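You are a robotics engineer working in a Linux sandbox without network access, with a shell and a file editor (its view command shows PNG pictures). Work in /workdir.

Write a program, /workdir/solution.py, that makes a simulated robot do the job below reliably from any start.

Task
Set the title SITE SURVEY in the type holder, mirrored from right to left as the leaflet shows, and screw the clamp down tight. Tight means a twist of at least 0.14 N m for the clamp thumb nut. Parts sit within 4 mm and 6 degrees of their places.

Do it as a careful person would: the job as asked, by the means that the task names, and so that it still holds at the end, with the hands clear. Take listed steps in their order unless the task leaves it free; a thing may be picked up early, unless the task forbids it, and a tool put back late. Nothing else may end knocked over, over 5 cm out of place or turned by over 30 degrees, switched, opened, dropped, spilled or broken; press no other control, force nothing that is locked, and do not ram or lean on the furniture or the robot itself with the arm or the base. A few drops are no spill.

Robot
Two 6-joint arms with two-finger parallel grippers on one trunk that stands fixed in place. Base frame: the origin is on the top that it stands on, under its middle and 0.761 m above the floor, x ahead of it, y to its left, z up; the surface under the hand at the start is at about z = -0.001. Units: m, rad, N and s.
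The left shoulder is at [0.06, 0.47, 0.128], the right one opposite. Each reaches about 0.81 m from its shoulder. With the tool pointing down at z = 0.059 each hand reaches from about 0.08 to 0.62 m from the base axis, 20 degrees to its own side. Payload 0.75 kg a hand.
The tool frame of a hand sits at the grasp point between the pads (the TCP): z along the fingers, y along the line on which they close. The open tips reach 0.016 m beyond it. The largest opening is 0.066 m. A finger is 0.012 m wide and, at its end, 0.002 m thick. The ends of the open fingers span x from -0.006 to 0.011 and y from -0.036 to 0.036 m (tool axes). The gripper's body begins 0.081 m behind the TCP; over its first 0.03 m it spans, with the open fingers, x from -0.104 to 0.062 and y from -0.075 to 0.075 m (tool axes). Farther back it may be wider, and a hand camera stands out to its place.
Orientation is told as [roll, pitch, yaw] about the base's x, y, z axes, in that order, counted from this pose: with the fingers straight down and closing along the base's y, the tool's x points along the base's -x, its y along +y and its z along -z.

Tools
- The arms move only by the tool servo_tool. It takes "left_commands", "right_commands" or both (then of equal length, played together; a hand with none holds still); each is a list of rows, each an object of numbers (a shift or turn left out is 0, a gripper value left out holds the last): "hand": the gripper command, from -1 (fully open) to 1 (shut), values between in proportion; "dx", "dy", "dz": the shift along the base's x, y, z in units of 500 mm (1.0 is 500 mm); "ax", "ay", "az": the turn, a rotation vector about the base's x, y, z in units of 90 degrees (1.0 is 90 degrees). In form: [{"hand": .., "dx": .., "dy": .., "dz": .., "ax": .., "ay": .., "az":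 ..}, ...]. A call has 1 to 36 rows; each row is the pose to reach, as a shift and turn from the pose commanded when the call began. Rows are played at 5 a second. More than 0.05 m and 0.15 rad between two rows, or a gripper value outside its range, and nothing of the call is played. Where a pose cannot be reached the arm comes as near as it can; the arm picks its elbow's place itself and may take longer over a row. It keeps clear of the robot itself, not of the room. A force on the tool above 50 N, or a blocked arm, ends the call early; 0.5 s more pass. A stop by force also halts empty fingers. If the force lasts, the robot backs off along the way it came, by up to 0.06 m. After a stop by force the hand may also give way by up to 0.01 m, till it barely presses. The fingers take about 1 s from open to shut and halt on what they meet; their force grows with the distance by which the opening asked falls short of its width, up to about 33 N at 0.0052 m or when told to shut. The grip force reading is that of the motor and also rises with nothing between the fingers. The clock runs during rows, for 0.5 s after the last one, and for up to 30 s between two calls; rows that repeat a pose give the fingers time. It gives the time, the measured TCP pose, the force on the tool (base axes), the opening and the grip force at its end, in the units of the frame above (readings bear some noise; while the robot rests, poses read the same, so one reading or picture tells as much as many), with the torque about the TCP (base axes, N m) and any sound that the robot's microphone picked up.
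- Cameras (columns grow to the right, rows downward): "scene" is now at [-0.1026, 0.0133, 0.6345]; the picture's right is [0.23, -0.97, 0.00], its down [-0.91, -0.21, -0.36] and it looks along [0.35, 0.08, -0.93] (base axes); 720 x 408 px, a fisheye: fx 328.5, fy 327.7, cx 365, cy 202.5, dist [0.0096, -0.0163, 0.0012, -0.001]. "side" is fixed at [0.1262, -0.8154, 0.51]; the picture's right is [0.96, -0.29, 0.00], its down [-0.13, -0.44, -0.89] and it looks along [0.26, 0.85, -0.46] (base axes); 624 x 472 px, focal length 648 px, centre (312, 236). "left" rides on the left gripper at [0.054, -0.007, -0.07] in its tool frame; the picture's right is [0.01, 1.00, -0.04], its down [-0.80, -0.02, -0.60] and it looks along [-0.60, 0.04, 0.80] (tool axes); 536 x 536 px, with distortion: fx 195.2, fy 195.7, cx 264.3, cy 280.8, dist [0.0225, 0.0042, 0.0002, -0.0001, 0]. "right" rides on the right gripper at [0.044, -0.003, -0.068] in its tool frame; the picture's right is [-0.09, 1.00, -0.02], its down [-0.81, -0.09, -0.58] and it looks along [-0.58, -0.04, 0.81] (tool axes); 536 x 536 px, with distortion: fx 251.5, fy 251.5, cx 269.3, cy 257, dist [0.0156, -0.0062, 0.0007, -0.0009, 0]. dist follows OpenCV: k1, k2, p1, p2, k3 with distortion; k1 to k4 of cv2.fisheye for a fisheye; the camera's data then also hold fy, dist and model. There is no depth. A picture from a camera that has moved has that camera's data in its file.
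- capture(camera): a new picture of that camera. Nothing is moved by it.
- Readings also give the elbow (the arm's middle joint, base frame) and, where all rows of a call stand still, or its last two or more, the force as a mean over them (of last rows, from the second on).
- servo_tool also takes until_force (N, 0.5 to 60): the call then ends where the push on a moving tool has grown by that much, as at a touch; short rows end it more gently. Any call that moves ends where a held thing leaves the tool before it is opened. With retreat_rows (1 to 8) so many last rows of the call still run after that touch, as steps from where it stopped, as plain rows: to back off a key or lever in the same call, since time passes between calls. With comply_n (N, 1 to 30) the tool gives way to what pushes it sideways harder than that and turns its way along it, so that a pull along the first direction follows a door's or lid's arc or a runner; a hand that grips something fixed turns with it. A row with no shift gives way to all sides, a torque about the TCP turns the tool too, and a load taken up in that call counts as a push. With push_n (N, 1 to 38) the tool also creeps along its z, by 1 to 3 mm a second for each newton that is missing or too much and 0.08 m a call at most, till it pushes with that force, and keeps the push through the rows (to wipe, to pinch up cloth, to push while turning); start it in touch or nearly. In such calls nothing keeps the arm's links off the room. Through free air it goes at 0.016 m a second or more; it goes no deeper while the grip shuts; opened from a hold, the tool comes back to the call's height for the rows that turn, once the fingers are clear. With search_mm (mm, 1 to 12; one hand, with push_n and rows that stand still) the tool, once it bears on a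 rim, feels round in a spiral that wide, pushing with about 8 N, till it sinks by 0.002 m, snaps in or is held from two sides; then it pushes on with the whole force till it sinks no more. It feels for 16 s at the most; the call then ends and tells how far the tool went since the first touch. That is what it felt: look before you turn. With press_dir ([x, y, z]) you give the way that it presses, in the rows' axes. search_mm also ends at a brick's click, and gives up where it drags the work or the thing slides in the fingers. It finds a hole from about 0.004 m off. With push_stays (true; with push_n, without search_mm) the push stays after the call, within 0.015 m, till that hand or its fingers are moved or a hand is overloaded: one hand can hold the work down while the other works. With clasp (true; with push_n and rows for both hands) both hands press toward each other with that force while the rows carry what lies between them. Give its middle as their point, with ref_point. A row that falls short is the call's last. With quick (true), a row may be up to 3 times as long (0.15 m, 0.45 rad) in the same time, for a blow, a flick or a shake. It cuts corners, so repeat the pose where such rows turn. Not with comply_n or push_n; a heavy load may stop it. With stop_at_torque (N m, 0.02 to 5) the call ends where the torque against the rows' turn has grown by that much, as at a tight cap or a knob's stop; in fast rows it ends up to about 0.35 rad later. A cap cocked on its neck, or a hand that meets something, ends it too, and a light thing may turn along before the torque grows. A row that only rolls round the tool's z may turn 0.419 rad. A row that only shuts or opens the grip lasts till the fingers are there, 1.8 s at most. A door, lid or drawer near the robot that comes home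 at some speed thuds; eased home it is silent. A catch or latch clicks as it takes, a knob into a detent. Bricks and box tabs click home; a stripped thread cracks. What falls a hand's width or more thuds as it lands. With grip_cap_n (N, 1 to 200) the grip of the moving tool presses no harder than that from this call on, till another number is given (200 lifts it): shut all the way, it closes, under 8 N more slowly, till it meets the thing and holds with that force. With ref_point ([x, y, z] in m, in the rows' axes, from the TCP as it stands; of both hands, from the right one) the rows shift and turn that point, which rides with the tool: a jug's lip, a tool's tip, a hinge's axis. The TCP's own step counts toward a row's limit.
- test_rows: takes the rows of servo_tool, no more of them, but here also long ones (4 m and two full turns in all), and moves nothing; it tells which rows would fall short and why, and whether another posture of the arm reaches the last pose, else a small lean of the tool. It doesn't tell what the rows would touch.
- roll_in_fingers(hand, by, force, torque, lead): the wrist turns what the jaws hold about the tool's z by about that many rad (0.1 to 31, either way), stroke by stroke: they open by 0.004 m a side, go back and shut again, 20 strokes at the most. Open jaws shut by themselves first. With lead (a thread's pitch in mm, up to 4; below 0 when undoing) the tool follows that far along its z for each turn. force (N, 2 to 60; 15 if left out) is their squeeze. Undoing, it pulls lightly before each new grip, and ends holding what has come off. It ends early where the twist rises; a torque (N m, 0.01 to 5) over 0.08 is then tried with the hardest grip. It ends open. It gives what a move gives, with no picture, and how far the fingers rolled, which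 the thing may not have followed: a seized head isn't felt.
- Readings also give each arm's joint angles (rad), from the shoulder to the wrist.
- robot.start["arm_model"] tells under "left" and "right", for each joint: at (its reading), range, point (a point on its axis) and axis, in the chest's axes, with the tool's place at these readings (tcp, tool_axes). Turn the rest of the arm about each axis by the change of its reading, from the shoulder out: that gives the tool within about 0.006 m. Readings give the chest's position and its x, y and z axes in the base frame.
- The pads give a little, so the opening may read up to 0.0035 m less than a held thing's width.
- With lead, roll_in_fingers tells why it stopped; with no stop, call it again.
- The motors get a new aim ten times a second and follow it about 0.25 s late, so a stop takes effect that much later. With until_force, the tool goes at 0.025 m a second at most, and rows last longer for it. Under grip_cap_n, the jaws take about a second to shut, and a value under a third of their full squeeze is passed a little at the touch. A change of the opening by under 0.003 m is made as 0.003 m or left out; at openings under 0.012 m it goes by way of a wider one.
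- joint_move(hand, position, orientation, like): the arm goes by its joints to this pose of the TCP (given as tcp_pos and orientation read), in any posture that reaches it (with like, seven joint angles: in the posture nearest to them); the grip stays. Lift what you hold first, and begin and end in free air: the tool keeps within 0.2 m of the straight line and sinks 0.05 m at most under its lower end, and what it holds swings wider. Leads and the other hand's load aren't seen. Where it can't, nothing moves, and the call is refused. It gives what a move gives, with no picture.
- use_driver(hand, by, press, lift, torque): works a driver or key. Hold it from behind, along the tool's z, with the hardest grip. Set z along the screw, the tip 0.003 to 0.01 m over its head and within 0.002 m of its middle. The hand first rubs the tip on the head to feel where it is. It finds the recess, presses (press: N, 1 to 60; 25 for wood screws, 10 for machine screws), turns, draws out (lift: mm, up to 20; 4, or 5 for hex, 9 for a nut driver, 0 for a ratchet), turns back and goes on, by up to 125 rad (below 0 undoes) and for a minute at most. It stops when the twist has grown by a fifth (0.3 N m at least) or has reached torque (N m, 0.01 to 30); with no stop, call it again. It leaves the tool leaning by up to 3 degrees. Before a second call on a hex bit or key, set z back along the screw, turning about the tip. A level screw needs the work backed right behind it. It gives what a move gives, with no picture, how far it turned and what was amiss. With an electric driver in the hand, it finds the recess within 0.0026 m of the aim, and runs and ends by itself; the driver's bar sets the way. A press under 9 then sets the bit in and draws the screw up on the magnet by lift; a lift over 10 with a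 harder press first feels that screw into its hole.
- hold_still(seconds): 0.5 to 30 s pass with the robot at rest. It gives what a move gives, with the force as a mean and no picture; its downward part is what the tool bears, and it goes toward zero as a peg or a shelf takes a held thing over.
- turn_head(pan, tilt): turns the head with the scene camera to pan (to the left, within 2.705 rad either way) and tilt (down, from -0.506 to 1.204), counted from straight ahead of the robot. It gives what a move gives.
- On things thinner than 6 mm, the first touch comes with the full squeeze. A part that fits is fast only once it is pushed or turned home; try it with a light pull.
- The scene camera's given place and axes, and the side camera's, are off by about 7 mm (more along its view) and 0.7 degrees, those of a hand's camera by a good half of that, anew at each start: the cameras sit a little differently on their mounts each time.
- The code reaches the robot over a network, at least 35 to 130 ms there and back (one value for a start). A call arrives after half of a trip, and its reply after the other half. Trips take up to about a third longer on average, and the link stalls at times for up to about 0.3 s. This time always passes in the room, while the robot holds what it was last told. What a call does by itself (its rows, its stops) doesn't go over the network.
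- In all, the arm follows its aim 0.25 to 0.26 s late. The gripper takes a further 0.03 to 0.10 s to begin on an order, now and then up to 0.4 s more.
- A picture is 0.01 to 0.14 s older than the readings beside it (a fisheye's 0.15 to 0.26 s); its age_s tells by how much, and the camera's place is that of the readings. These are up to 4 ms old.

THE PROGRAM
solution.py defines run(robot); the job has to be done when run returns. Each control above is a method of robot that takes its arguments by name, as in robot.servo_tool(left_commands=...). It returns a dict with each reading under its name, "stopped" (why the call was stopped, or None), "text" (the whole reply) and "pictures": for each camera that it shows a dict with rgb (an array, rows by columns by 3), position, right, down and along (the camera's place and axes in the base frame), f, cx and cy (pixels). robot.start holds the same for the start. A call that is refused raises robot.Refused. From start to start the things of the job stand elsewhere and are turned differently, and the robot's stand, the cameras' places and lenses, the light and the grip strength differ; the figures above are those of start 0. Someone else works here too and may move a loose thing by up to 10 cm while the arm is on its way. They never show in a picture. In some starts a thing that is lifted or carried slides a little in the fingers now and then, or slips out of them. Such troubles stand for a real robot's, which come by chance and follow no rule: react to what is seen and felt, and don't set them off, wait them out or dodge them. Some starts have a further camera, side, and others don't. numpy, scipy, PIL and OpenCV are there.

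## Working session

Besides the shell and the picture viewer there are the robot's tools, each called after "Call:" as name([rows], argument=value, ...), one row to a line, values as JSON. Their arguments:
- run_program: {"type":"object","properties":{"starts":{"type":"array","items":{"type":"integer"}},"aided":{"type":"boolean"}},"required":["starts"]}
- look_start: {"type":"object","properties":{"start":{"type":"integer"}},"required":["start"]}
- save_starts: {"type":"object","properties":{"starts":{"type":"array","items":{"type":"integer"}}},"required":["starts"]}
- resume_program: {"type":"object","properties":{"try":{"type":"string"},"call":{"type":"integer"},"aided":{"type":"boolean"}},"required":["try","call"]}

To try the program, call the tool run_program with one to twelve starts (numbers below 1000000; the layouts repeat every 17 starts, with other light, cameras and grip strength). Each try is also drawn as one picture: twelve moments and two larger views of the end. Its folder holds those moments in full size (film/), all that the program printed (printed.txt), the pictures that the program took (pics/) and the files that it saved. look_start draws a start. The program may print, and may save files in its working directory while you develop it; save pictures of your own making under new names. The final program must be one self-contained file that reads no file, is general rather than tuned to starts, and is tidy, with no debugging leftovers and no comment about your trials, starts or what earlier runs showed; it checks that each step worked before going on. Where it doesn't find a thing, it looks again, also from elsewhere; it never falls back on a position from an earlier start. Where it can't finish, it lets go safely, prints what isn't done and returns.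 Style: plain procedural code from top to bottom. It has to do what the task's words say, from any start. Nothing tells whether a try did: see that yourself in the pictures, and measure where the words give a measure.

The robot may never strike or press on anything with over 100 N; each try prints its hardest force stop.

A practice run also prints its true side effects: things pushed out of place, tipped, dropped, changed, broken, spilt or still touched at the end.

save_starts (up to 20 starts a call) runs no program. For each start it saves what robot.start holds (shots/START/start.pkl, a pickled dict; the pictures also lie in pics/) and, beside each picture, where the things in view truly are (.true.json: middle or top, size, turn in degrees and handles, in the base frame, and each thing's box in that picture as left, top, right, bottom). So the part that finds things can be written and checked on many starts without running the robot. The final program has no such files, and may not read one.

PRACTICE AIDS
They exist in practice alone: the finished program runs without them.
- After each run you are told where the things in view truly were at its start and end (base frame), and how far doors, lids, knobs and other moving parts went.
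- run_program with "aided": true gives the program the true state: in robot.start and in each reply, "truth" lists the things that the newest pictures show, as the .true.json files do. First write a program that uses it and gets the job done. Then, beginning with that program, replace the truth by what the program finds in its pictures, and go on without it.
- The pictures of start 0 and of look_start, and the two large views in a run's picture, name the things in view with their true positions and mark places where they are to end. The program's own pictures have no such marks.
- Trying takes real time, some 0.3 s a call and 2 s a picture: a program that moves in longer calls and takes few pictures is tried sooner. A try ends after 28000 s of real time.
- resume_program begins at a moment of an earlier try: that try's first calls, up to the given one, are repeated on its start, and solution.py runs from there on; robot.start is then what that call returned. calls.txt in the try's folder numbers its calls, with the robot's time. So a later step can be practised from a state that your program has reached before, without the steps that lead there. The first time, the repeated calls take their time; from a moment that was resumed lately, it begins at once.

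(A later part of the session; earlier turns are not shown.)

```bash
cd /workdir && cat src/a_geom.py src/b_move.py src/c_cam.py
```

```text
"""Sets the title SITE SURVEY in the type holder and screws the clamp down.

Lengths are millimetres and poses are 4 x 4 matrices. The work is laid out in the frame of the
mat: x away from the robot, y to its left, z up, scaled so that a grid square is 20 wide. The
grid tells where a hand camera truly is, and each picture refines the calibration of its arm.
"""
import functools
import itertools

import cv2
import numpy as np
from scipy.spatial.transform import Rotation

# The robot.
SHOULDER = np.array([60.0, 470.0, 128.0])
UPPER_ARM, FOREARM, HAND, CRANK = np.hypot(60, 300), 300.0, 200.0, np.arctan2(60, 300)
JOINT_LOW = np.array([-1.0, -1.3, 0.42, -1.5, 0.35, -2.95])
JOINT_HIGH = np.array([2.0, 1.15, 2.66, 1.5, 2.13, 2.95])
JOINT_SCATTER = np.array([2.0, 3.0, 4.0, 2.2, 3.7, 2.5]) / 1000
# Lag of each joint behind its command: constant, by load, by direction, by both. Learnt on the way.
USUAL_LAG = np.array([[0, 0, 6, 0], [0, -18, 0, 11], [0, -11, 7, 0], [0, 0, 2, 0], [0, 0, 1, 0], [0, 0, 6, 0]]) / 1000
LAG_SPREAD = np.array([[2, 0, 3, 0], [3, 4, 2, 3], [3, 3, 3, 0], [3, 0, 2, 0], [3, 8, 1, 0], [2, 0, 3, 0]]) / 1000
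TOOL_DOWN = np.diag([-1.0, 1.0, -1.0])
FULL_GAP = 66.0

# The mat.
PITCH = 20.0
MAT_X, MAT_Y, MAT_THICKNESS = (-170.0, 170.0), (-400.0, 400.0), 6.0
EX, EY, EZ = np.eye(3)
HALF_TURN = np.diag([-1.0, -1, 1, 1])


class Failure(Exception):
    """A step could not be done."""


class Mishap(Failure):
    """A step went wrong, but may be tried again."""


# ---------------------------------------------------------------- geometry

def turn(vector):
    return cv2.Rodrigues(np.asarray(vector, float))[0]


def turn_vector(matrix):
    return Rotation.from_matrix(matrix[:3, :3]).as_rotvec()


def pose(position=(0, 0, 0), axes=np.eye(3)):
    result = np.eye(4)
    result[:3, :3], result[:3, 3] = axes, position
    return result


def inverse(frame):
    return pose(-frame[:3, :3].T @ frame[:3, 3], frame[:3, :3].T)


def apply(frame, points):
    return np.asarray(points, float) @ frame[:3, :3].T + frame[:3, 3]


def shifted(frame, shift):
    return pose(frame[:3, 3] + shift, frame[:3, :3])


def unit(vectors):
    return vectors / (np.linalg.norm(vectors, axis=-1, keepdims=True) + 1e-12)


def yaw_of(frame):
    return np.arctan2(frame[1, 0], frame[0, 0])


def tilt_of(frame):
    return np.arccos(np.clip(frame[2, 2], -1, 1))


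# ---------------------------------------------------------------- arm model

def shoulder_of(arm):
    return SHOULDER * [1, arm['side'], 1]


def forward(arm, q):
    """Tool pose in the base frame at the joint angles q."""
    way = -arm['side'] * EZ
    swing = turn(q[0] * way)
    fore = swing @ turn((q[1] + q[2]) * EY)
    wrist = shoulder_of(arm) + UPPER_ARM * swing @ turn((q[1] + CRANK) * EY)[:, 2] + FOREARM * fore[:, 2]
    axes = fore @ turn(q[3] * way) @ turn(q[4] * EY) @ turn(q[5] * way)
    return pose(wrist + HAND * axes[:, 2], axes)


def backward(arm, tool):
    """Joint angles for a tool pose in the base frame; the elbow is straight if it is too far."""
    wrist = tool[:3, 3] - HAND * tool[:3, 2] - shoulder_of(arm)
    bend = np.arccos(np.clip((wrist @ wrist - UPPER_ARM ** 2 - FOREARM ** 2) / (2 * UPPER_ARM * FOREARM), -1, 1))
    swing = np.arctan2(wrist[1], wrist[0])
    upper = (np.arctan2(np.hypot(wrist[0], wrist[1]), wrist[2])
             - np.arctan2(FOREARM * np.sin(bend), UPPER_ARM + FOREARM * np.cos(bend)))
    rest = (turn(swing * EZ) @ turn((upper + bend) * EY)).T @ tool[:3, :3]
    way = -arm['side']
    return np.array([way * swing, upper - CRANK, bend + CRANK, way * np.arctan2(rest[1, 2], rest[0, 2]),
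                     tilt_of(rest), way * np.arctan2(rest[2, 1], -rest[2, 0])])


# A calibration holds the mat's origin, yaw and scale, the joints' offsets and sag, and the
# error of the camera's mount.
ORIGIN, YAW, SCALE, OFFSETS, SAG, MOUNT_SHIFT, MOUNT_TURN = (
    slice(0, 3), 3, 4, slice(5, 11), slice(11, 14), slice(14, 17), slice(17, 20))
CALIBRATION_SPREAD = np.r_[30, 30, 12, 0.06, 0.04, 0.005, 0.01, 0.01, 0.04, 0.07, 0.04,
                           [0.005] * 3, [5] * 3, [0.008] * 3]
MAT_SLIDE = np.r_[1, 1, 0, 0.004, np.zeros(16)]


def joint_errors(q, cal):
    levers = np.sin([q[1] + CRANK, q[1] + q[2], q[1] + q[2] + q[4]]) * cal[SAG]
    return cal[OFFSETS] + [0, levers[0], levers[1], 0, levers[2], 0]


def base_to_mat(frame, cal):
    axes = turn(-cal[YAW] * EZ)
    return pose(axes @ (frame[:3, 3] - cal[ORIGIN]) / cal[SCALE], axes @ frame[:3, :3])


def tool_pose(arm, q=None):
    """Where the tool truly is on the mat when its joints read q."""
    q = arm['q'] if q is None else q
    return base_to_mat(forward(arm, q + joint_errors(q, arm['cal'])), arm['cal'])


def mount_of(arm, cal):
    return pose(arm['mount'][:3, 3] + cal[MOUNT_SHIFT], turn(cal[MOUNT_TURN]) @ arm['mount'][:3, :3])


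def camera_pose(arm, q, cal):
    return base_to_mat(forward(arm, q + joint_errors(q, cal)) @ mount_of(arm, cal), cal)


def joints_for(arm, tool):
    """The joint readings at which the tool truly has this pose on the mat."""
    cal = arm['cal']
    axes = turn(cal[YAW] * EZ)
    q = backward(arm, pose(cal[ORIGIN] + cal[SCALE] * axes @ tool[:3, 3], axes @ tool[:3, :3]))
    return q - joint_errors(q, cal)


def joint_margin(arm, tool):
    """How far the nearest joint stays from its limit; below zero the pose is out of reach."""
    q = joints_for(arm, tool)
    return min((q - JOINT_LOW).min(), (JOINT_HIGH - q).min())


def within_reach(arm, tool):
    """The tool pose, leaned away from the shoulder as far as the arm's length asks."""
    outward = unit((tool[:3, 3] - base_to_mat(pose(shoulder_of(arm)), arm['cal'])[:3, 3]) * [1, 1, 0])
    for _ in range(40):
        if joints_for(arm, tool)[2] >= JOINT_LOW[2]:
            break
        tool = pose(tool[:3, 3], turn(0.02 * np.cross(outward, EZ)) @ tool[:3, :3])
    return tool


def refine_calibration(arm, misfit, limit=25, drift=0):
    """One step of an iterated Kalman filter; misfit(cal) gives errors in units of their noise, and
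    the mat may have slid by `drift`. Errors with a mean square over the limit are not believed."""
    prior, cal, cov = arm['cal'], arm['cal'], arm['cal_cov'] + np.diag((drift * MAT_SLIDE) ** 2)
    for _ in range(3):
        error = misfit(cal)
        steps = np.diag(CALIBRATION_SPREAD * 1e-3)
        slope = np.array([(misfit(cal + step) - error) / step.sum() for step in steps]).T
        spread = slope @ cov @ slope.T + np.eye(len(error))
        gain = cov @ slope.T @ np.linalg.inv(spread)
        surprise = error + slope @ (prior - cal)
        cal = prior - gain @ surprise
    DEBUG('grid chi', drift, surprise @ np.linalg.solve(spread, surprise) / len(error))
    if surprise @ np.linalg.solve(spread, surprise) > limit * len(error):
        return False
    keep = np.eye(len(cal)) - gain @ slope
    arm['cal'], arm['cal_cov'] = cal, keep @ cov @ keep.T + gain @ gain.T
    return True


# ---------------------------------------------------------------- moving

def note(arm, reply):
    """Takes this arm's readings from a reply."""
    name = arm['name']
    axes = Rotation.from_euler('xyz', reply[name + '_orientation']).as_matrix() @ TOOL_DOWN
    arm['q'] = backward(arm, pose(1000 * np.array(reply[name + '_tcp_pos']), axes))
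    arm['gap'] = 1000 * reply[name + '_finger_gap']
    arm['reply'] = reply
    DEBUG_note(arm, reply)
    return reply


def joint_move(arm, q):
    """Moves by the joints, after which the commanded pose is known exactly."""
    tool = forward(arm, q)
    angles = Rotation.from_matrix(tool[:3, :3] @ TOOL_DOWN).as_euler('xyz')
    reply = arm['robot'].joint_move(hand=arm['name'], position=(tool[:3, 3] / 1000).tolist(),
                                    orientation=angles.tolist(), like=np.insert(q, 2, 0).tolist())
    arm['aim'] = q
    note(arm, reply)


def play(arm, aims, gap=None, **options):
    """Plays commanded joint angles as rows."""
    stations, aims = [arm['aim']] + list(aims), []
    for before, after in zip(stations, stations[1:]):
        step = inverse(forward(arm, before)) @ forward(arm, after)
        most = 0.44 if options.get('quick') else 0.146
        parts = int(max(np.linalg.norm(step[:3, 3]) / 48, max(np.linalg.norm(turn_vector(step)), abs(after[5] - before[5])) / most)) + 1
        aims += [before + (after - before) * (i + 1) / parts for i in range(parts)]
    for first in range(0, len(aims), 36):
        start, rows = forward(arm, arm['aim']), []
        for q in aims[first:first + 36]:
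            tool = forward(arm, q)
            values = np.r_[(tool[:3, 3] - start[:3, 3]) / 500, turn_vector(tool @ inverse(start)) / (np.pi / 2)]
            rows.append(dict(zip(('dx', 'dy', 'dz', 'ax', 'ay', 'az'), values.tolist())))
            if gap is not None:
                rows[-1]['hand'] = float(np.clip(1 - 2 * gap / FULL_GAP, -1, 1))
        reply = arm['robot'].servo_tool(**{arm['name'] + '_commands': rows}, **options)
        arm['aim'] = q
        note(arm, reply)
        if reply['stopped'] or 'out of reach' in reply['text']:
            arm['aim'] = arm['q']
            raise Mishap('the %s arm was stopped: %s' % (arm['name'], reply['stopped'] or 'out of reach'))


def path(arm, start, goal, speed):
    """Joint angles along a straight line of the tool between two postures."""
    a, b = tool_pose(arm, start), tool_pose(arm, goal)
    swing = np.linalg.norm(a[:3, 2] - b[:3, 2]) + abs(goal[5] - start[5]) + 0.5 * abs(goal[0] - start[0])
    count = int(np.ceil(max(np.linalg.norm(b[:3, 3] - a[:3, 3]) / speed, swing / 0.13, 1)))
    result = []
    for share in np.arange(1, count) / count:
        rough = tool_pose(arm, start + share * (goal - start))
        blend = a + share * (b - a)
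        axes = turn(np.cross(rough[:3, 2], unit(blend[:3, 2]))) @ rough[:3, :3]
        q = joints_for(arm, within_reach(arm, pose(blend[:3, 3], axes)))
        q[5] = start[5] + share * (goal[5] - start[5])
        result.append(q)
    return result + [goal]


def friction_terms(q, ways):
    """For each joint, the terms on which its lag behind the command depends: load and direction."""
    fore = np.sin(q[1] + q[2])
    load = np.array([0, 0.6 * (np.sin(q[1] + CRANK) + fore), fore, 0, np.sin(q[1] + q[2] + q[4]), 0])
    return np.c_[np.ones(6), load, ways, ways * load]


def aim_for(arm, q, ways):
    """The command under which joints moving these ways come to rest at q."""
    return q + (friction_terms(q, ways) * arm['lag']).sum(1)


def learn_friction(arm, ways, distance):
    """Updates the estimate of the joints' lag after a move through free air."""
    terms = friction_terms(arm['q'], ways)
    arm['lag_cov'][:, 0, 0] += (0.0004 + 0.00001 * min(distance, 100)) ** 2
    for joint in np.flatnonzero(np.abs(ways) > 0.9):
        cov, term = arm['lag_cov'][joint], terms[joint]
        gain = cov @ term / (term @ cov @ term + JOINT_SCATTER[joint] ** 2)
        error = arm['aim'][joint] - arm['q'][joint] - term @ arm['lag'][joint]
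        arm['lag'][joint] += gain * np.clip(error, -0.015, 0.015)
        cov -= np.outer(gain, term @ cov)


def go(arm, *tools, speed=35, gap=None, free=True):
    """Moves the tool in straight lines, by `speed` per row; `free` says that nothing will be touched."""
    distance = np.linalg.norm(tools[-1][:3, 3] - tool_pose(arm)[:3, 3])
    stations = [arm['q']]
    for tool in tools:
        goal = joints_for(arm, within_reach(arm, tool))
        stations += path(arm, stations[-1], goal, speed)
    ways = [np.clip((after - before) / 0.002, -1, 1) for before, after in zip(stations, stations[1:])]
    aims = [aim_for(arm, q, way) for q, way in zip(stations[1:], ways)]
    if np.abs(goal - stations[-2]).max() > 0.04:
        aims[-1:] = [aims[-1] + share * (stations[-2] - goal) for share in (0.3, 0.06, 0)]
    play(arm, aims, gap)
    if free:
        learn_friction(arm, ways[-1], distance)


def offset(frame, goal):
    """The shift and the turn that bring a frame to the goal."""
    return np.r_[goal[:3, 3] - frame[:3, 3], turn_vector(goal @ inverse(frame))]


def nudge(arm, tool, free=True, gap=None):
    """One small move toward a pose. Sticky joints that are near enough are left at rest."""
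    now, weights = tool_pose(arm), np.r_[1, 1, 1, 60, 60, 100]
    slope = np.array([weights * offset(now, tool_pose(arm, arm['q'] + step)) for step in 1e-4 * np.eye(6)]).T / 1e-4
    wanted = slope @ (joints_for(arm, tool) - arm['q'])
    choices = []
    for swing, upper, fore, roll in np.ndindex(2, 2, 2, 2):
        moving = np.array([swing, upper, fore, 1, 1, roll])
        change = moving * np.linalg.lstsq(slope * moving, wanted, rcond=None)[0]
        choices.append((np.sum((slope @ change - wanted) ** 2) + np.sum((slope * moving * JOINT_SCATTER) ** 2) / 4,
                        change))
    change = min(choices, key=lambda choice: choice[0])[1]
    play(arm, [aim_for(arm, arm['q'] + change, np.sign(change))], gap)
    if free:
        learn_friction(arm, np.sign(change), 0)


def settle(arm, tool, tolerance=(1.0, 1.0, 1.0), tries=8):
    """Corrects the tool in free air till it is within the tolerance along each axis of the mat."""
    for k in range(tries):
        error = offset(tool_pose(arm), tool)
        DEBUG_settle(k, error)
        if (np.abs(error) < np.r_[tolerance, 0.02, 0.02, 0.012]).all():
            return True
        nudge(arm, tool)
    return False


def relax(arm, gap=None, **options):
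    """Commands the pose that the hand has, so that it presses on nothing."""
    play(arm, [aim_for(arm, arm['q'], np.zeros(6))], gap, **options)


# ---------------------------------------------------------------- cameras

def lens_of(picture):
    matrix = np.array([[picture['f'], 0, picture['cx']], [0, picture.get('fy', picture['f']), picture['cy']], [0, 0, 1]])
    return matrix, np.array(picture.get('dist', np.zeros(5)), float)


def stated_camera(picture):
    axes = np.array([picture['right'], picture['down'], picture['along']]).T
    return pose(1000 * np.array(picture['position']), Rotation.from_matrix(axes).as_matrix())


def rays_of(view, pixels):
    """Directions, in the camera's axes, in which these pixels look."""
    flat = cv2.undistortPoints(np.asarray(pixels, float).reshape(-1, 1, 2), *view['lens']).reshape(-1, 2)
    return np.c_[flat, np.ones(len(flat))]


def project(view, points, camera=None):
    """Pixels at which points on the mat appear."""
    matrix, (k1, k2, p1, p2, k3) = view['lens']
    local = apply(inverse(view['camera'] if camera is None else camera), points)
    depth = np.maximum(local[..., 2], 1e-3)
    x, y = np.clip(local[..., 0] / depth, -9, 9), np.clip(local[..., 1] / depth, -9, 9)
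    r2 = np.minimum(x * x + y * y, 4.5)
    radial = 1 + r2 * (k1 + r2 * (k2 + r2 * k3))
    u = x * radial + 2 * p1 * x * y + p2 * (r2 + 2 * x * x)
    v = y * radial + 2 * p2 * x * y + p1 * (r2 + 2 * y * y)
    return np.stack([matrix[0, 0] * u + matrix[0, 2], matrix[1, 1] * v + matrix[1, 2]], -1)


def on_level(view, pixels, height):
    """Points at this height over the mat that these pixels show."""
    rays = rays_of(view, pixels) @ view['camera'][:3, :3].T
    eye = view['camera'][:3, 3]
    return eye + rays * ((height - eye[2]) / np.minimum(rays[:, 2:], -1e-3))


def sample(image, pixels):
    """Image values at pixels given in an array of any shape; zero outside the image."""
    flat = pixels.reshape(-1, pixels.shape[-2], 2).astype(np.float32)
    values = cv2.remap(image, flat[..., 0], flat[..., 1], cv2.INTER_LINEAR)
    return values.reshape(pixels.shape[:-1] + image.shape[2:])


def blur(image, sigma):
    return cv2.GaussianBlur(np.asarray(image, np.float32), (0, 0), sigma)


def grow(mask, size):
    return cv2.dilate(mask.astype(np.uint8), np.ones((size, size), np.uint8)) > 0


def blueness(rgb):
    smooth = blur(rgb, 1.5)
    return np.where(smooth[..., 2] > 40, (smooth[..., 2] - smooth[..., 0]) / (smooth[..., 2] + 25), -1)


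def mat_blueness(rgb):
    """The least blueness that counts as mat for a camera, from a picture that shows much of the mat."""
    return np.percentile(blueness(rgb), 96) - 0.13


def grid_marks(view):
    """Pixels on the mat's grid lines, and the lines' directions there."""
    inside = ~grow(~view['mat'], 11)
    inside[:5] = inside[-5:] = inside[:, :5] = inside[:, -5:] = False
    if inside.sum() < 2000:
        return np.zeros((0, 2)), np.zeros((0, 2))
    grey = np.log(blur(view['rgb'] @ [0.4, 0.4, 0.2], 1.6) + 15)
    gx, gy = cv2.Sobel(grey, -1, 1, 0) / 8, cv2.Sobel(grey, -1, 0, 1) / 8
    xx, yy, xy = (cv2.Sobel(grey, -1, *order) / 4 for order in ((2, 0), (0, 2), (1, 1)))
    double = np.arctan2(-2 * xy, yy - xx)
    weight = inside * np.maximum(np.hypot((xx - yy) / 2, xy) - (xx + yy) / 2, 0) ** 2
    across = np.arctan2(blur(weight * np.sin(double), 3), blur(weight * np.cos(double), 3)) / 2
    nx, ny = np.cos(across), np.sin(across)
    ridge = -(xx * nx * nx + 2 * xy * nx * ny + yy * ny * ny)
    offset = (gx * nx + gy * ny) / np.maximum(ridge, 1e-6)
    on = inside & (np.abs(offset) < 0.55) & (ridge > max(0.003, np.percentile(ridge[inside], 85)))
    v, u = np.nonzero(on)
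    return np.c_[u + (offset * nx)[on], v + (offset * ny)[on]], np.c_[-ny[on], nx[on]]


def camera_from_grid(view):
    """The camera's pose from the grid, nearest to the expected one, with its covariance; or None."""
    pixels, along = grid_marks(view)
    if len(pixels) < 400:
        return None
    rays = rays_of(view, pixels)
    normals, rays = unit(np.cross(rays, rays_of(view, pixels + along))), unit(rays)
    eye, axes = view['camera'][:3, 3], view['camera'][:3, :3]

    # The directions of the lines give the camera's axes.
    each = np.arange(len(rays))
    for tolerance in (0.25, 0.2, 0.15, 0.1, 0.07, 0.05, 0.05, 0.04, 0.04):
        normal, ray = normals @ axes.T, rays @ axes.T
        sine = np.sqrt(1.001 - ray[:, :2] ** 2)
        way = np.argmin(np.abs(normal[:, :2]) / sine, 1)
        error = (normal[:, :2] / sine)[each, way]
        slope = np.cross(normal, np.eye(3)[way]) / sine[each, way][:, None]
        axes = turn(robust_step(slope, error, tolerance)[0]) @ axes
    good = (np.abs(error) < 0.15) & (ray[:, 2] < -0.3)
    rays, way, each = rays[good], 1 - way[good], np.arange(good.sum())
    if min((way == 0).sum(), (way == 1).sum()) < 100:
        return None

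    # Their spacing gives its height, and their phase its place within a square.
    ray = rays @ axes.T
    run = -ray[each, way] / ray[:, 2]
    heights = eye[2] * np.exp(np.linspace(-0.2, 0.2, 101))
    waves = np.exp(2j * np.pi * np.outer(heights, run) / PITCH) / (1 + run * run) @ np.eye(2)[way]
    best = np.argmax(np.abs(waves).sum(1))
    phase = -np.angle(waves[best]) / (2 * np.pi) * PITCH
    eye = np.r_[phase + PITCH * np.round((eye[:2] - phase) / PITCH), heights[best]]

    for tolerance in (4, 3, 2, 1.5, 1, 1, 0.7, 0.7):
        ray = rays @ axes.T
        run = -ray[each, way] / ray[:, 2]
        pull = -eye[2] / ray[:, 2:] * np.c_[np.eye(2)[way], run]
        pixels_per_mm = view['lens'][0][0, 0] / rays[:, 2] / np.linalg.norm((pull @ axes)[:, :2], axis=1)
        error = ((eye[way] + eye[2] * run + PITCH / 2) % PITCH - PITCH / 2) * pixels_per_mm
        slope = np.c_[np.eye(2)[way], run, np.cross(ray, pull)] * pixels_per_mm[:, None]
        step, cov = robust_step(slope, error, tolerance)
        eye, axes = eye + step[:3], turn(step[3:]) @ axes
    if min(np.mean(np.abs(error[way == k]) < 1) for k in (0, 1)) < 0.6:
        return None
    eye[:2] -= PITCH * np.round((eye[:2] - view['camera'][:2, 3]) / PITCH)
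    return pose(eye, axes), cov


def robust_step(slope, error, tolerance, stiffness=1e-6):
    """A Gauss-Newton step that pays little heed to errors beyond the tolerance, and its covariance."""
    weight = 1 / (1 + (error / tolerance) ** 2) ** 2
    cov = np.linalg.inv(slope.T @ (slope * weight[:, None]) + stiffness * np.eye(slope.shape[1]))
    return -cov @ slope.T @ (weight * error), cov


def look(arm):
    """Takes a picture with the arm's camera, finds where it was taken and learns from that."""
    picture = arm['robot'].capture(camera=arm['name'])['pictures'][arm['name']]
    q = backward(arm, stated_camera(picture) @ inverse(arm['mount']))
    view = {'rgb': np.asarray(picture['rgb'], np.float32), 'lens': lens_of(picture),
            'camera': camera_pose(arm, q, arm['cal']), 'gap': arm['gap']}
    view['mat'] = blueness(view['rgb']) > arm.setdefault('mat_blueness', mat_blueness(view['rgb']))
    DEBUG_picture(arm, picture, view)
    found = camera_from_grid(view)
    if found:
        seen, cov = found
        whiten = np.linalg.inv(np.linalg.cholesky(2 * cov + np.diag([0.25] * 3 + [0.0012] * 3) ** 2))

        def misfit(cal):
            expected = camera_pose(arm, q, cal)
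            return whiten @ np.r_[expected[:3, 3] - seen[:3, 3], turn_vector(expected @ inverse(seen))]

        DEBUG('grid', seen[:3, 3] - view['camera'][:3, 3], np.degrees(turn_vector(seen @ inverse(view['camera']))), np.sqrt(np.diag(cov))[:3])
        believed = refine_calibration(arm, misfit, 2.5, 0.1) or refine_calibration(arm, misfit, 25, 3)
        sharp = believed and np.trace(cov[:3, :3]) < 0.3 ** 2
        view['camera'] = seen if sharp else camera_pose(arm, q, arm['cal'])
    view['tool'] = view['camera'] @ inverse(camera_pose(arm, q, arm['cal'])) @ tool_pose(arm, q)
    prepare(view, view['camera'] @ inverse(mount_of(arm, arm['cal'])))
    DEBUG_view(arm, view)
    return view


def find_mat(robot):
    """The mat's rough middle and yaw in the base frame, from the head's camera."""
    for pan, tilt in ((0.0, 0.95), (0.25, 1.1), (-0.25, 0.8)):
        robot.turn_head(pan=pan, tilt=tilt)
        robot.hold_still(seconds=0.5)
        picture = robot.capture(camera='scene')['pictures']['scene']
        blue = ~grow(blueness(picture['rgb']) < mat_blueness(picture['rgb']), 3)
        _, labels, stats, _ = cv2.connectedComponentsWithStats(blue.astype(np.uint8))
        camera = stated_camera(picture)
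        for label in 1 + np.argsort(-stats[1:, cv2.CC_STAT_AREA])[:3]:
            pixels = np.argwhere(labels == label)[:, None, ::-1].astype(float)
            flat = cv2.fisheye.undistortPoints(np.ascontiguousarray(pixels), *lens_of(picture)).reshape(-1, 2)
            rays = np.c_[flat, np.ones(len(flat))] @ camera[:3, :3].T
            points = camera[:2, 3] - rays[:, :2] * camera[2, 3] / np.minimum(rays[:, 2:], -0.05)
            middle, sides, angle = cv2.minAreaRect(points.astype(np.float32))
            DEBUG('mat', middle, sides, angle)
            if 600 < max(sides) < 950 and 250 < min(sides) < 420:
                return np.r_[middle, 0], np.radians((angle + 45) % 90 - 45), max(sides) / np.ptp(MAT_Y)
    raise Failure('the mat with the type was not found')


def anchor_grid(arm, views):
    """Grid squares are all alike: the mat's edges tell by how many the views are off."""
    across, along = np.linspace(-160, 160, 40), arm['side'] * np.linspace(0, 390, 40)
    edges = [(np.c_[np.full(40, MAT_X[0]), along, np.zeros(40)], -EX),
             (np.c_[across, np.full(40, arm['side'] * MAT_Y[1]), np.zeros(40)], arm['side'] * EY)]
    shades = [view['mat'] * np.float32(2) - (view['rgb'].max(2) > 70) for view in views]
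    shift = np.zeros(3)
    for edge, outward in edges:
        scores = {}
        for step in PITCH * np.arange(-4, 5):
            strips = edge + np.array([step - 6, step + 10])[:, None, None] * outward
            seen = [sample(shade, project(view, strips)) for shade, view in zip(shades, views)]
            scores[step] = sum(np.sum((inner > 0.5) & (outer < -0.5)) for inner, outer in seen)
        DEBUG('anchor', list(map(int, scores.values())))
        if max(scores.values()) < 10:
            raise Mishap('the edges of the mat were not seen')
        shift += max(scores, key=scores.get) * outward
    for view in views:
        view['camera'] = pose(-shift) @ view['camera']
    change = np.eye(len(arm['cal']))
    moved = turn(arm['cal'][YAW] * EZ) @ shift
    change[ORIGIN, SCALE], change[ORIGIN, YAW] = moved, arm['cal'][SCALE] * np.cross(EZ, moved)
    arm['cal'][ORIGIN] += arm['cal'][SCALE] * moved
    arm['cal_cov'] = change @ arm['cal_cov'] @ change.T


def new_arm(robot, name):
    arm = {'robot': robot, 'name': name, 'side': 1 if name == 'left' else -1,
           'cal': np.zeros(len(CALIBRATION_SPREAD)), 'cal_cov': np.diag(CALIBRATION_SPREAD ** 2),
           'lag': USUAL_LAG.copy(), 'lag_cov': np.array([np.diag(spread ** 2) for spread in LAG_SPREAD])}
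    arm['cal'][SCALE] = 1
    note(arm, robot.start)
    picture = robot.start['pictures'].get(name) or robot.capture(camera=name)['pictures'][name]
    arm['mount'] = inverse(forward(arm, arm['q'])) @ stated_camera(picture)
    arm['parked'] = backward(arm, pose([300, 440 * arm['side'], 230], TOOL_DOWN))
    return arm
```

```bash
cd /workdir && cat src/d_shape.py
```

```text
# ---------------------------------------------------------------- shapes and their fit to pictures

# A part's frame lies in its middle. On a letter, x points to the glyph's top and z out of its face.
TITLE, SPARE_LETTERS = 'SITE SURVEY', 'AL'
SPACER, NUT, BAR, HOLDER = ' ', 'nut', 'bar', 'holder'
ORDER = list(TITLE) + [BAR, NUT, NUT]
BODY, TYPE_HEIGHT, RELIEF, STROKE = 21.0, 23.2, 2.5, 3.0
WIDTHS = {'S': 15.0, 'I': 9.0, 'T': 15.8, 'E': 13.6, 'U': 17.0, 'R': 16.4, 'V': 18.1, 'Y': 17.7, 'A': 20.0, 'L': 13.0}
SIZES = {kind: np.array([BODY, width, TYPE_HEIGHT]) for kind, width in WIDTHS.items()}
SIZES.update({SPACER: np.array([BODY, 10.6, 18.8]), NUT: np.array([22.0, 22, 20]), BAR: np.array([30.1, 156.4, 8])})
COLLAR_RADIUS, COLLAR_TOP = 6.8, -1.0
# The strokes of the mirrored glyphs, as (right, up) from the middle of the face.
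GLYPHS = {
    'S': [[(-5.6, 3.1), (-3.2, 5.1), (0, 5.8), (3.5, 5), (5.3, 2.8), (3.5, 0.6), (-3.5, -0.6), (-5.3, -2.8),
           (-3.5, -5), (0, -5.8), (3.2, -5.1), (5.6, -3.1)]],
    'I': [[(0, -7.2), (0, 7.2)]],
    'T': [[(-6.9, 5.7), (6.9, 5.7)], [(0, 5.7), (0, -7.2)]],
    'E': [[(4.4, -7.2), (4.4, 7.2)], [(4.4, 5.7), (-5.9, 5.7)], [(4.4, 0), (-4.1, 0)], [(4.4, -5.7), (-5.9, -5.7)]],
    'U': [[(-6, 7.2), (-6, -2), (-4.5, -4.2), (-1.8, -5.6), (1.8, -5.6), (4.5, -4.2), (6, -2), (6, 7.2)]],
    'R': [[(5.7, -7.2), (5.7, 7.2)], [(5.7, 5.7), (-3.3, 5.7), (-5.5, 4), (-5.5, 1.7), (-3.3, 0), (5.7, 0)],
          [(0.6, 0), (-6.4, -6.6)]],
    'V': [[(-7.2, 6.9), (0, -5.7), (7.2, 6.9)]],
    'Y': [[(-7.3, 6.6), (0, -0.5), (7.3, 6.6)], [(0, -0.5), (0, -7.2)]],
    'A': [[(-8.4, -7.1), (0, 6.6), (8.4, -7.1)], [(-5.5, -2.3), (5.5, -2.3)]],
    'L': [[(4, 7.6), (4, -7.6)], [(4, -6), (-5.7, -6)]]}
# The holder, in a frame of its own that lies close to the mat's.
PLATE_X, PLATE_END, FLOOR = (-31.7, 29.8), 95.9, 9.4
LIP_X, LIP_TOP, WALL_X, WALL_TOP, CHANNEL_END = (-3.4, -0.4), 11.4, 21.0, 18.5, 82.4
STUD_X, STUD_Y, STUD_TOP, BORE, BORE_X = -18.8, 52.0, 29.0, 3.25, -3.0
HANDLE = (83, 0, 13), (98, 24, 26)
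HOLDER_BOXES = [((-1, 0, FLOOR / 2), (61.5, 2 * PLATE_END, FLOOR)), HANDLE,
                ((WALL_X + 4.4, 0, WALL_TOP / 2), (8.8, 2 * PLATE_END, WALL_TOP)),
                ((np.mean(LIP_X), 0, LIP_TOP / 2), (np.ptp(LIP_X), 2 * PLATE_END, LIP_TOP))]
HOLDER_BOXES += [((9, side * (CHANNEL_END + 6.75), WALL_TOP / 2), (24.5, 13.5, WALL_TOP)) for side in (-1, 1)]
HOLDER_BOXES += [((STUD_X, side * STUD_Y, STUD_TOP / 2), (5, 5, STUD_TOP)) for side in (-1, 1)]
BAR_RESTS = [(pose([-110, y, 3]), (26, 8, 6)) for y in (-35, 35)]
# The mat, the table, the leaflet on its stand and the stops round the holder.
SURROUNDINGS = [(pose([0, 0, -50]), (np.ptp(MAT_X), np.ptp(MAT_Y), 100)),
                (pose([0, 0, -50 - MAT_THICKNESS]), (2000, 2000, 100)),
                (pose([225, 0, 0], turn(0.4 * EY)), (40, 500, 540)),
                (pose([-1.5, 0, 3]), (76, 206, 6))] + BAR_RESTS
# The fingertips in the tool's frame: how far they reach, and their two corners.
TIP_Z, TIP_X = 15.7, (-1.4, 9.1)


def outline(corners, faces=(EZ, EZ), bright=0, step=1.0):
    """Edge points along a polyline: place, direction, the faces that meet there, and whether the
    left side is the brighter one (1), the right (-1) or either (0)."""
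    rows = []
    for a, b in zip(np.asarray(corners, float), np.asarray(corners, float)[1:]):
        count = max(int(np.linalg.norm(b - a) / step), 1)
        rows += [np.r_[a + (b - a) * (i + 0.5) / count, unit(b - a), faces[0], faces[1], bright] for i in range(count)]
    return np.array(rows)


def circle(middle, radius, bright=0, face=EZ):
    angles = np.linspace(0, 2 * np.pi, 33)
    return outline(middle + radius * np.c_[np.cos(angles), face[2] * np.sin(angles), 0 * angles], (face, face), bright)


def box_edges(low, high, step=1.5):
    edges, middle, half = [], (low + high) / 2, (high - low) / 2
    for along, first, second in ((EX, EY, EZ), (EY, EZ, EX), (EZ, EX, EY)):
        for faces in ((first, second), (first, -second), (-first, second), (-first, -second)):
            centre = middle + half * (faces[0] + faces[1])
            edges.append(outline([centre - (half - 1) * along, centre + (half - 1) * along], faces, 0, step))
    return np.vstack(edges)


def glyph_distance(kind, x, y):
    """How far points on a letter's face lie outside its glyph."""
    points, distance = np.stack([-y, x], -1), np.inf
    for stroke in map(np.array, GLYPHS[kind]):
        for a, b in zip(stroke, stroke[1:]):
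            way, local = unit(b - a), points - (a + b) / 2
            distance = np.minimum(distance, np.maximum(np.abs(local @ way) - np.linalg.norm(b - a) / 2,
                                                       np.abs(local @ [-way[1], way[0]]) - STROKE / 2))
        for joint in stroke[1:-1]:
            distance = np.minimum(distance, np.linalg.norm(points - joint, axis=-1) - STROKE / 2)
    return distance


def glyph_edges(kind):
    edges = []
    for stroke in GLYPHS[kind]:
        line = np.array([(up, -right, TYPE_HEIGHT / 2) for right, up in stroke])
        for a, b in zip(line, line[1:]):
            left = STROKE / 2 * np.cross(EZ, unit(b - a))
            edges.append(outline([a - left, b - left, b + left, a + left, a - left], bright=1, step=0.6))
    edges = np.vstack(edges)
    outside = edges[:, :3] + 0.5 * np.cross(edges[:, 3:6], EZ)
    return edges[glyph_distance(kind, outside[:, 0], outside[:, 1]) > 0.45]


def bore_mouths(kind):
    """Where the studs enter the bar or a nut, in its own frame."""
    places = [(BORE_X, -STUD_Y), (BORE_X, STUD_Y)] if kind == BAR else [(0, 0)]
    return np.array([(x, y, -SIZES[kind][2] / 2) for x, y in places])


def holder_edges():
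    lines = [[(x, -PLATE_END, z), (x, PLATE_END, z)] for x, z in ((PLATE_X[0], FLOOR), (PLATE_X[1], WALL_TOP))]
    lines += [[(x, -CHANNEL_END, z), (x, CHANNEL_END, z)] for x, z in ((WALL_X, WALL_TOP),)]
    edges = [outline(line, step=4) for line in lines]
    for side in (-1, 1):
        edges.append(outline([(PLATE_X[0], side * PLATE_END, FLOOR), (LIP_X[0] - 6, side * PLATE_END, FLOOR)], step=2))
        edges.append(outline([(WALL_X, side * CHANNEL_END, WALL_TOP), (LIP_X[0], side * CHANNEL_END, WALL_TOP),
                              (LIP_X[0], side * PLATE_END, WALL_TOP), (PLATE_X[1], side * PLATE_END, WALL_TOP)], step=2))
    return np.vstack(edges)


@functools.cache
def tumbled_nut_edges():
    """The bore of a nut and the rims of its head and collar, as far as they show from the side."""
    radius, top = SIZES[NUT][0] / 2 - 0.3, SIZES[NUT][2] / 2
    edges = [circle(top * face, BORE, -1, face) for face in (EZ, -EZ)]
    for angle in np.radians(np.arange(0, 360, 7.5)):
        out, aside, _ = turn(angle * EZ).T
        for point, faces in ((radius * out + top * EZ, (out, out + EZ)), (radius * out + COLLAR_TOP * EZ, (out, out - EZ)),
                             (COLLAR_RADIUS * out - top * EZ, (-EZ, out - 0.5 * EZ))):
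            edges.append(outline([point - aside / 2, point + aside / 2], faces))
    return np.vstack(edges)


def finger_edges(gap):
    """The outline of the two dark fingertips as the hand's camera sees it."""
    corners = np.array([(TIP_X[1] + 2.7, 7.7, TIP_Z - 15), (TIP_X[1], -0.1, TIP_Z), (TIP_X[0], -0.1, TIP_Z),
                        (TIP_X[0] - 5.1, 1.3, TIP_Z - 15)]) + gap / 2 * EY
    return np.vstack([outline(corners * [1, side, 1], (-EZ, -EZ), -side) for side in (-1, 1)])


@functools.cache
def edges_of(kind, mounted=False):
    if kind == HOLDER:
        return holder_edges()
    half = SIZES[kind] / 2
    if kind == NUT:
        return np.vstack([circle(half * EZ, half[0] - 0.2), circle(half * EZ, BORE, -1)])
    if kind == BAR and mounted:
        return np.vstack([outline(half * [(side * 0.8, side, 1), (-side * 0.8, side, 1)], bright=-1, step=0.5)
                          for side in (-1, 1)])
    if kind == BAR:
        return np.vstack([edge for side in (-1, 1) for edge in (
            outline(half * [(side, 1, 1), (side, -1, 1)], step=2.5), outline(half * [(1, side, 1), (-1, side, 1)]),
            circle([BORE_X, side * STUD_Y, half[2]], BORE, -1))])
    if kind == SPACER:
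        return box_edges(-half, half, 1.0)
    return np.vstack([glyph_edges(kind), box_edges(-half, half - RELIEF * EZ)])


def part_edges(part):
    return tumbled_nut_edges() if part['kind'] == NUT and tilt_of(part['frame']) > 0.5 else edges_of(part['kind'])


def prepare(view, tool):
    """Adds to a view its edge images and the mask of what the fingers leave free."""
    view['light'] = blur(view['rgb'] ** 2, 0.8)
    tone = np.log(np.sqrt(view['light']) + 60)
    gx, gy = cv2.Sobel(tone, -1, 1, 0) / 8, cv2.Sobel(tone, -1, 0, 1) / 8
    energy = (gx * gx + gy * gy).sum(2)
    level = np.maximum(energy, 2 * blur(energy, 1.5)) + 0.045 ** 2
    view['edges'] = blur(np.dstack([(gx * gx - gy * gy).sum(2) / level, 2 * (gx * gy).sum(2) / level,
                                    gx[..., 0] / np.sqrt(level / 2), gy[..., 0] / np.sqrt(level / 2)]), 1.3)
    view['free'] = np.zeros(energy.shape, np.float32)
    view['free'][4:-4, 4:-4] = 1
    tip = np.array([(TIP_X[0] - 0.7, -0.8, TIP_Z + 0.7), (TIP_X[1] + 0.7, -0.8, TIP_Z + 0.7)] * 2)
    root = np.array([(-29, 5, -60), (-29, 90, -60), (26, 90, -40), (26, 20, -40)])
    for side in (-1, 1):
        hull = (np.linspace(tip, root, 6).reshape(-1, 3) + view['gap'] / 2 * EY) * [1, side, 1]
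        cv2.fillConvexPoly(view['free'], cv2.convexHull(np.round(project(view, apply(tool, hull))).astype(np.int32)), 0)


def seen_edges(view, edges, frames):
    """For one frame or many: the edge points, their pixels, the normals to their left, and which are in sight."""
    axes, places = np.swapaxes(frames[..., :3, :3], -1, -2), frames[..., None, :3, 3]
    points = edges[:, :3] @ axes + places
    sight = unit(view['camera'][:3, 3] - points)
    facing = np.maximum((sight * (edges[:, 6:9] @ axes)).sum(-1), (sight * (edges[:, 9:12] @ axes)).sum(-1))
    pixels = project(view, points)
    normals = unit(project(view, points + 0.2 * edges[:, 3:6] @ axes) - pixels)[..., ::-1] * [1, -1]
    in_sight = (facing > np.where(edges[:, 12] == 0, 0.08, 0.58)) & (sample(view['free'], pixels) > 0.9)
    return points, pixels, normals, in_sight


def support(views, edges, frames):
    """How well the pictures' edges bear out each of these frames of a shape."""
    total, count = np.zeros(len(frames)), np.zeros(len(frames))
    for view in views:
        _, pixels, normals, in_sight = seen_edges(view, edges, frames)
        found, nx, ny = sample(view['edges'], pixels), normals[..., 0], normals[..., 1]
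        either = found[..., 0] * (nx * nx - ny * ny) + found[..., 1] * 2 * nx * ny
        signed = edges[:, 12] * (found[..., 2] * nx + found[..., 3] * ny)
        total += (np.where(edges[:, 12] == 0, either, signed) * in_sight).sum(1)
        count += in_sight.sum(1)
    return total / (count + 0.1 * len(edges))


def unhidden(view, points):
    """Which points are not behind one of the boxes that the view is known to show."""
    sight = unit(view['camera'][:3, 3] - points)
    result = np.ones(len(points), bool)
    for frame, size in view.get('boxes', ()):
        walls = np.outer([-0.5, 0.5], size)[:, None] - apply(inverse(frame), points + 1.5 * sight)
        enters, leaves = np.sort(walls / (sight @ frame[:3, :3] + 1e-9), 0)
        result &= np.maximum(enters.max(1), 0) > leaves.min(1)
    return result


def edge_errors(view, edges, frame, reach):
    """Seeks each edge within `reach` to either side. Gives the errors in pixels, their slopes with
    respect to a shift and a turn of the frame, and how clear each edge is."""
    points, pixels, normals, in_sight = seen_edges(view, edges, frame)
    in_sight &= unhidden(view, points)
    if in_sight.sum() < 8:
        return np.zeros(0), np.zeros((0, 6)), np.zeros(0)
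    points, pixels, normals, bright = points[in_sight], pixels[in_sight], normals[in_sight], edges[in_sight, 12:]
    slope = np.stack([((project(view, points + 0.01 * way) - pixels) * normals).sum(1) for way in np.eye(3)], 1) / 0.01
    span = np.maximum(reach * np.linalg.norm(slope, axis=1, keepdims=True), 1.5)
    steps = np.arange(-2 * np.ceil(min(span.max(), 40)) - 2, 2 * np.ceil(min(span.max(), 40)) + 3) / 2
    line = pixels[:, None] + steps[:, None] * normals[:, None]
    aside = (normals[:, ::-1] * [1, -1])[:, None]
    profile = (sample(view['light'], line + 0.8 * aside) + sample(view['light'], line - 0.8 * aside)) / 2
    rise, steps = profile[:, 2:] - profile[:, :-2], steps[2:-2]
    strength = np.where(bright == 0, np.linalg.norm(rise, axis=2), np.maximum(bright * (rise @ [0.8, 0.6, 0.3]), 0))
    before, here, after = strength[:, :-2], strength[:, 1:-1], strength[:, 2:]
    contrast = here / (2 * profile[:, 2:-2].mean(2) + 4000)
    peaks = (here >= before) & (here > after) & (np.abs(steps) <= span)
    merit = peaks * np.sqrt(contrast) * np.exp(-(steps / span) ** 2)
    best = np.arange(len(merit)), merit.argmax(1)
    found = steps[best[1]] + 0.25 * (after - before)[best] / np.maximum((2 * here - before - after)[best], 1e-6)
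    clear = peaks[best] * contrast[best] ** 2 / (contrast[best] ** 2 + 0.04 ** 2)
    return np.where(clear > 0, -found, 9), np.c_[slope, np.cross(points - frame[:3, 3], slope)], clear


LEVEL = np.eye(6)[[0, 1, 5]] * [5, 5, 0, 0, 0, 0.3]
FREELY = np.diag([5, 5, 5, 0.3, 0.3, 0.3])


def fit(views, edges, frame, freedom=LEVEL, reaches=(2.5, 1.5, 1, 0.6)):
    """Moves a shape's frame till its edges lie on the pictures' edges. Each row of `freedom` is a
    shift and turn that it may well take. Gives the frame and the share of the edges that were found."""
    moved, share = np.zeros(len(freedom)), 0.0
    for reach in reaches if views else ():
        error, slope, clear = map(np.concatenate, zip(*[edge_errors(view, edges, frame, reach) for view in views]))
        if len(error) < 18:
            return frame, 0.0
        tolerance = np.maximum(0.6 * reach * np.linalg.norm(slope[:, :3], axis=1), 0.9)
        slope, step = slope @ freedom.T, np.zeros(len(freedom))
        for _ in range(4):
            weight = clear / (1 + ((error + slope @ step) / tolerance) ** 2) ** 2 / 3
            step = -np.linalg.solve(slope.T @ (slope * weight[:, None]) + np.eye(len(step)),
                                    slope.T @ (weight * error) + moved)
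        moved, change = moved + step, step @ freedom
        frame = pose(frame[:3, 3] + change[:3], turn(change[3:]) @ frame[:3, :3])
        share = np.sum(clear * np.exp(-((error + slope @ step) / 1.2) ** 2)) / len(error)
    return frame, share


def frames_around(frame, shifts, turns=(0.0,)):
    """The frame under each of these shifts and each of these turns about the vertical."""
    frames = np.repeat([pose(frame[:3, 3], turn(angle * EZ) @ frame[:3, :3]) for angle in turns], len(shifts), 0)
    frames[:, :3, 3] += np.tile(shifts, (len(turns), 1))
    return frames


def lattice(reach, step):
    """Shifts, `step` apart, that go as far along each axis as `reach` tells."""
    ranges = [step * np.arange(-(far // step), far // step + 1) for far in reach]
    return np.stack(np.meshgrid(*ranges, indexing='ij'), -1).reshape(-1, 3)


def search(views, edges, frames, freedom=LEVEL, tries=3):
    """Fits a shape, setting out from those of the frames that look best."""
    sparse = edges[::max(len(edges) // 60, 1)]
    scores = np.concatenate([support(views, sparse, frames[i:i + 1000]) for i in range(0, len(frames), 1000)])
    fits = []
    for _ in range(tries):
        best = frames[scores.argmax()]
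        fits.append(fit(views, edges, best, freedom))
        scores[np.abs((frames - best) * [12, 12, 12, 1]).max((1, 2)) < 2.5] = -1
    return max(fits, key=lambda found: found[1])


def find_fingertips(arm, view):
    """Refines the camera's place on the hand by where it sees the open fingertips."""
    tool, tips, ways = view['camera'] @ inverse(mount_of(arm, arm['cal'])), pose([4, 0, 10]), [0, 1, 2, 5]
    unmasked = dict(view, free=np.ones_like(view['free']))
    frames = frames_around(tool, lattice([12, 12, 12], 1.5))
    tool, share = search([unmasked], finger_edges(view['gap']), frames, FREELY[ways], 1)
    seen = inverse(view['camera']) @ tool @ tips
    DEBUG('tips', share, DEBUG_offset(tips, mount_of(arm, arm['cal']) @ seen))
    return share > 0.75 and refine_calibration(
        arm, lambda cal: offset(tips, mount_of(arm, cal) @ seen)[ways] / [0.3, 0.3, 0.3, 0.002])
```

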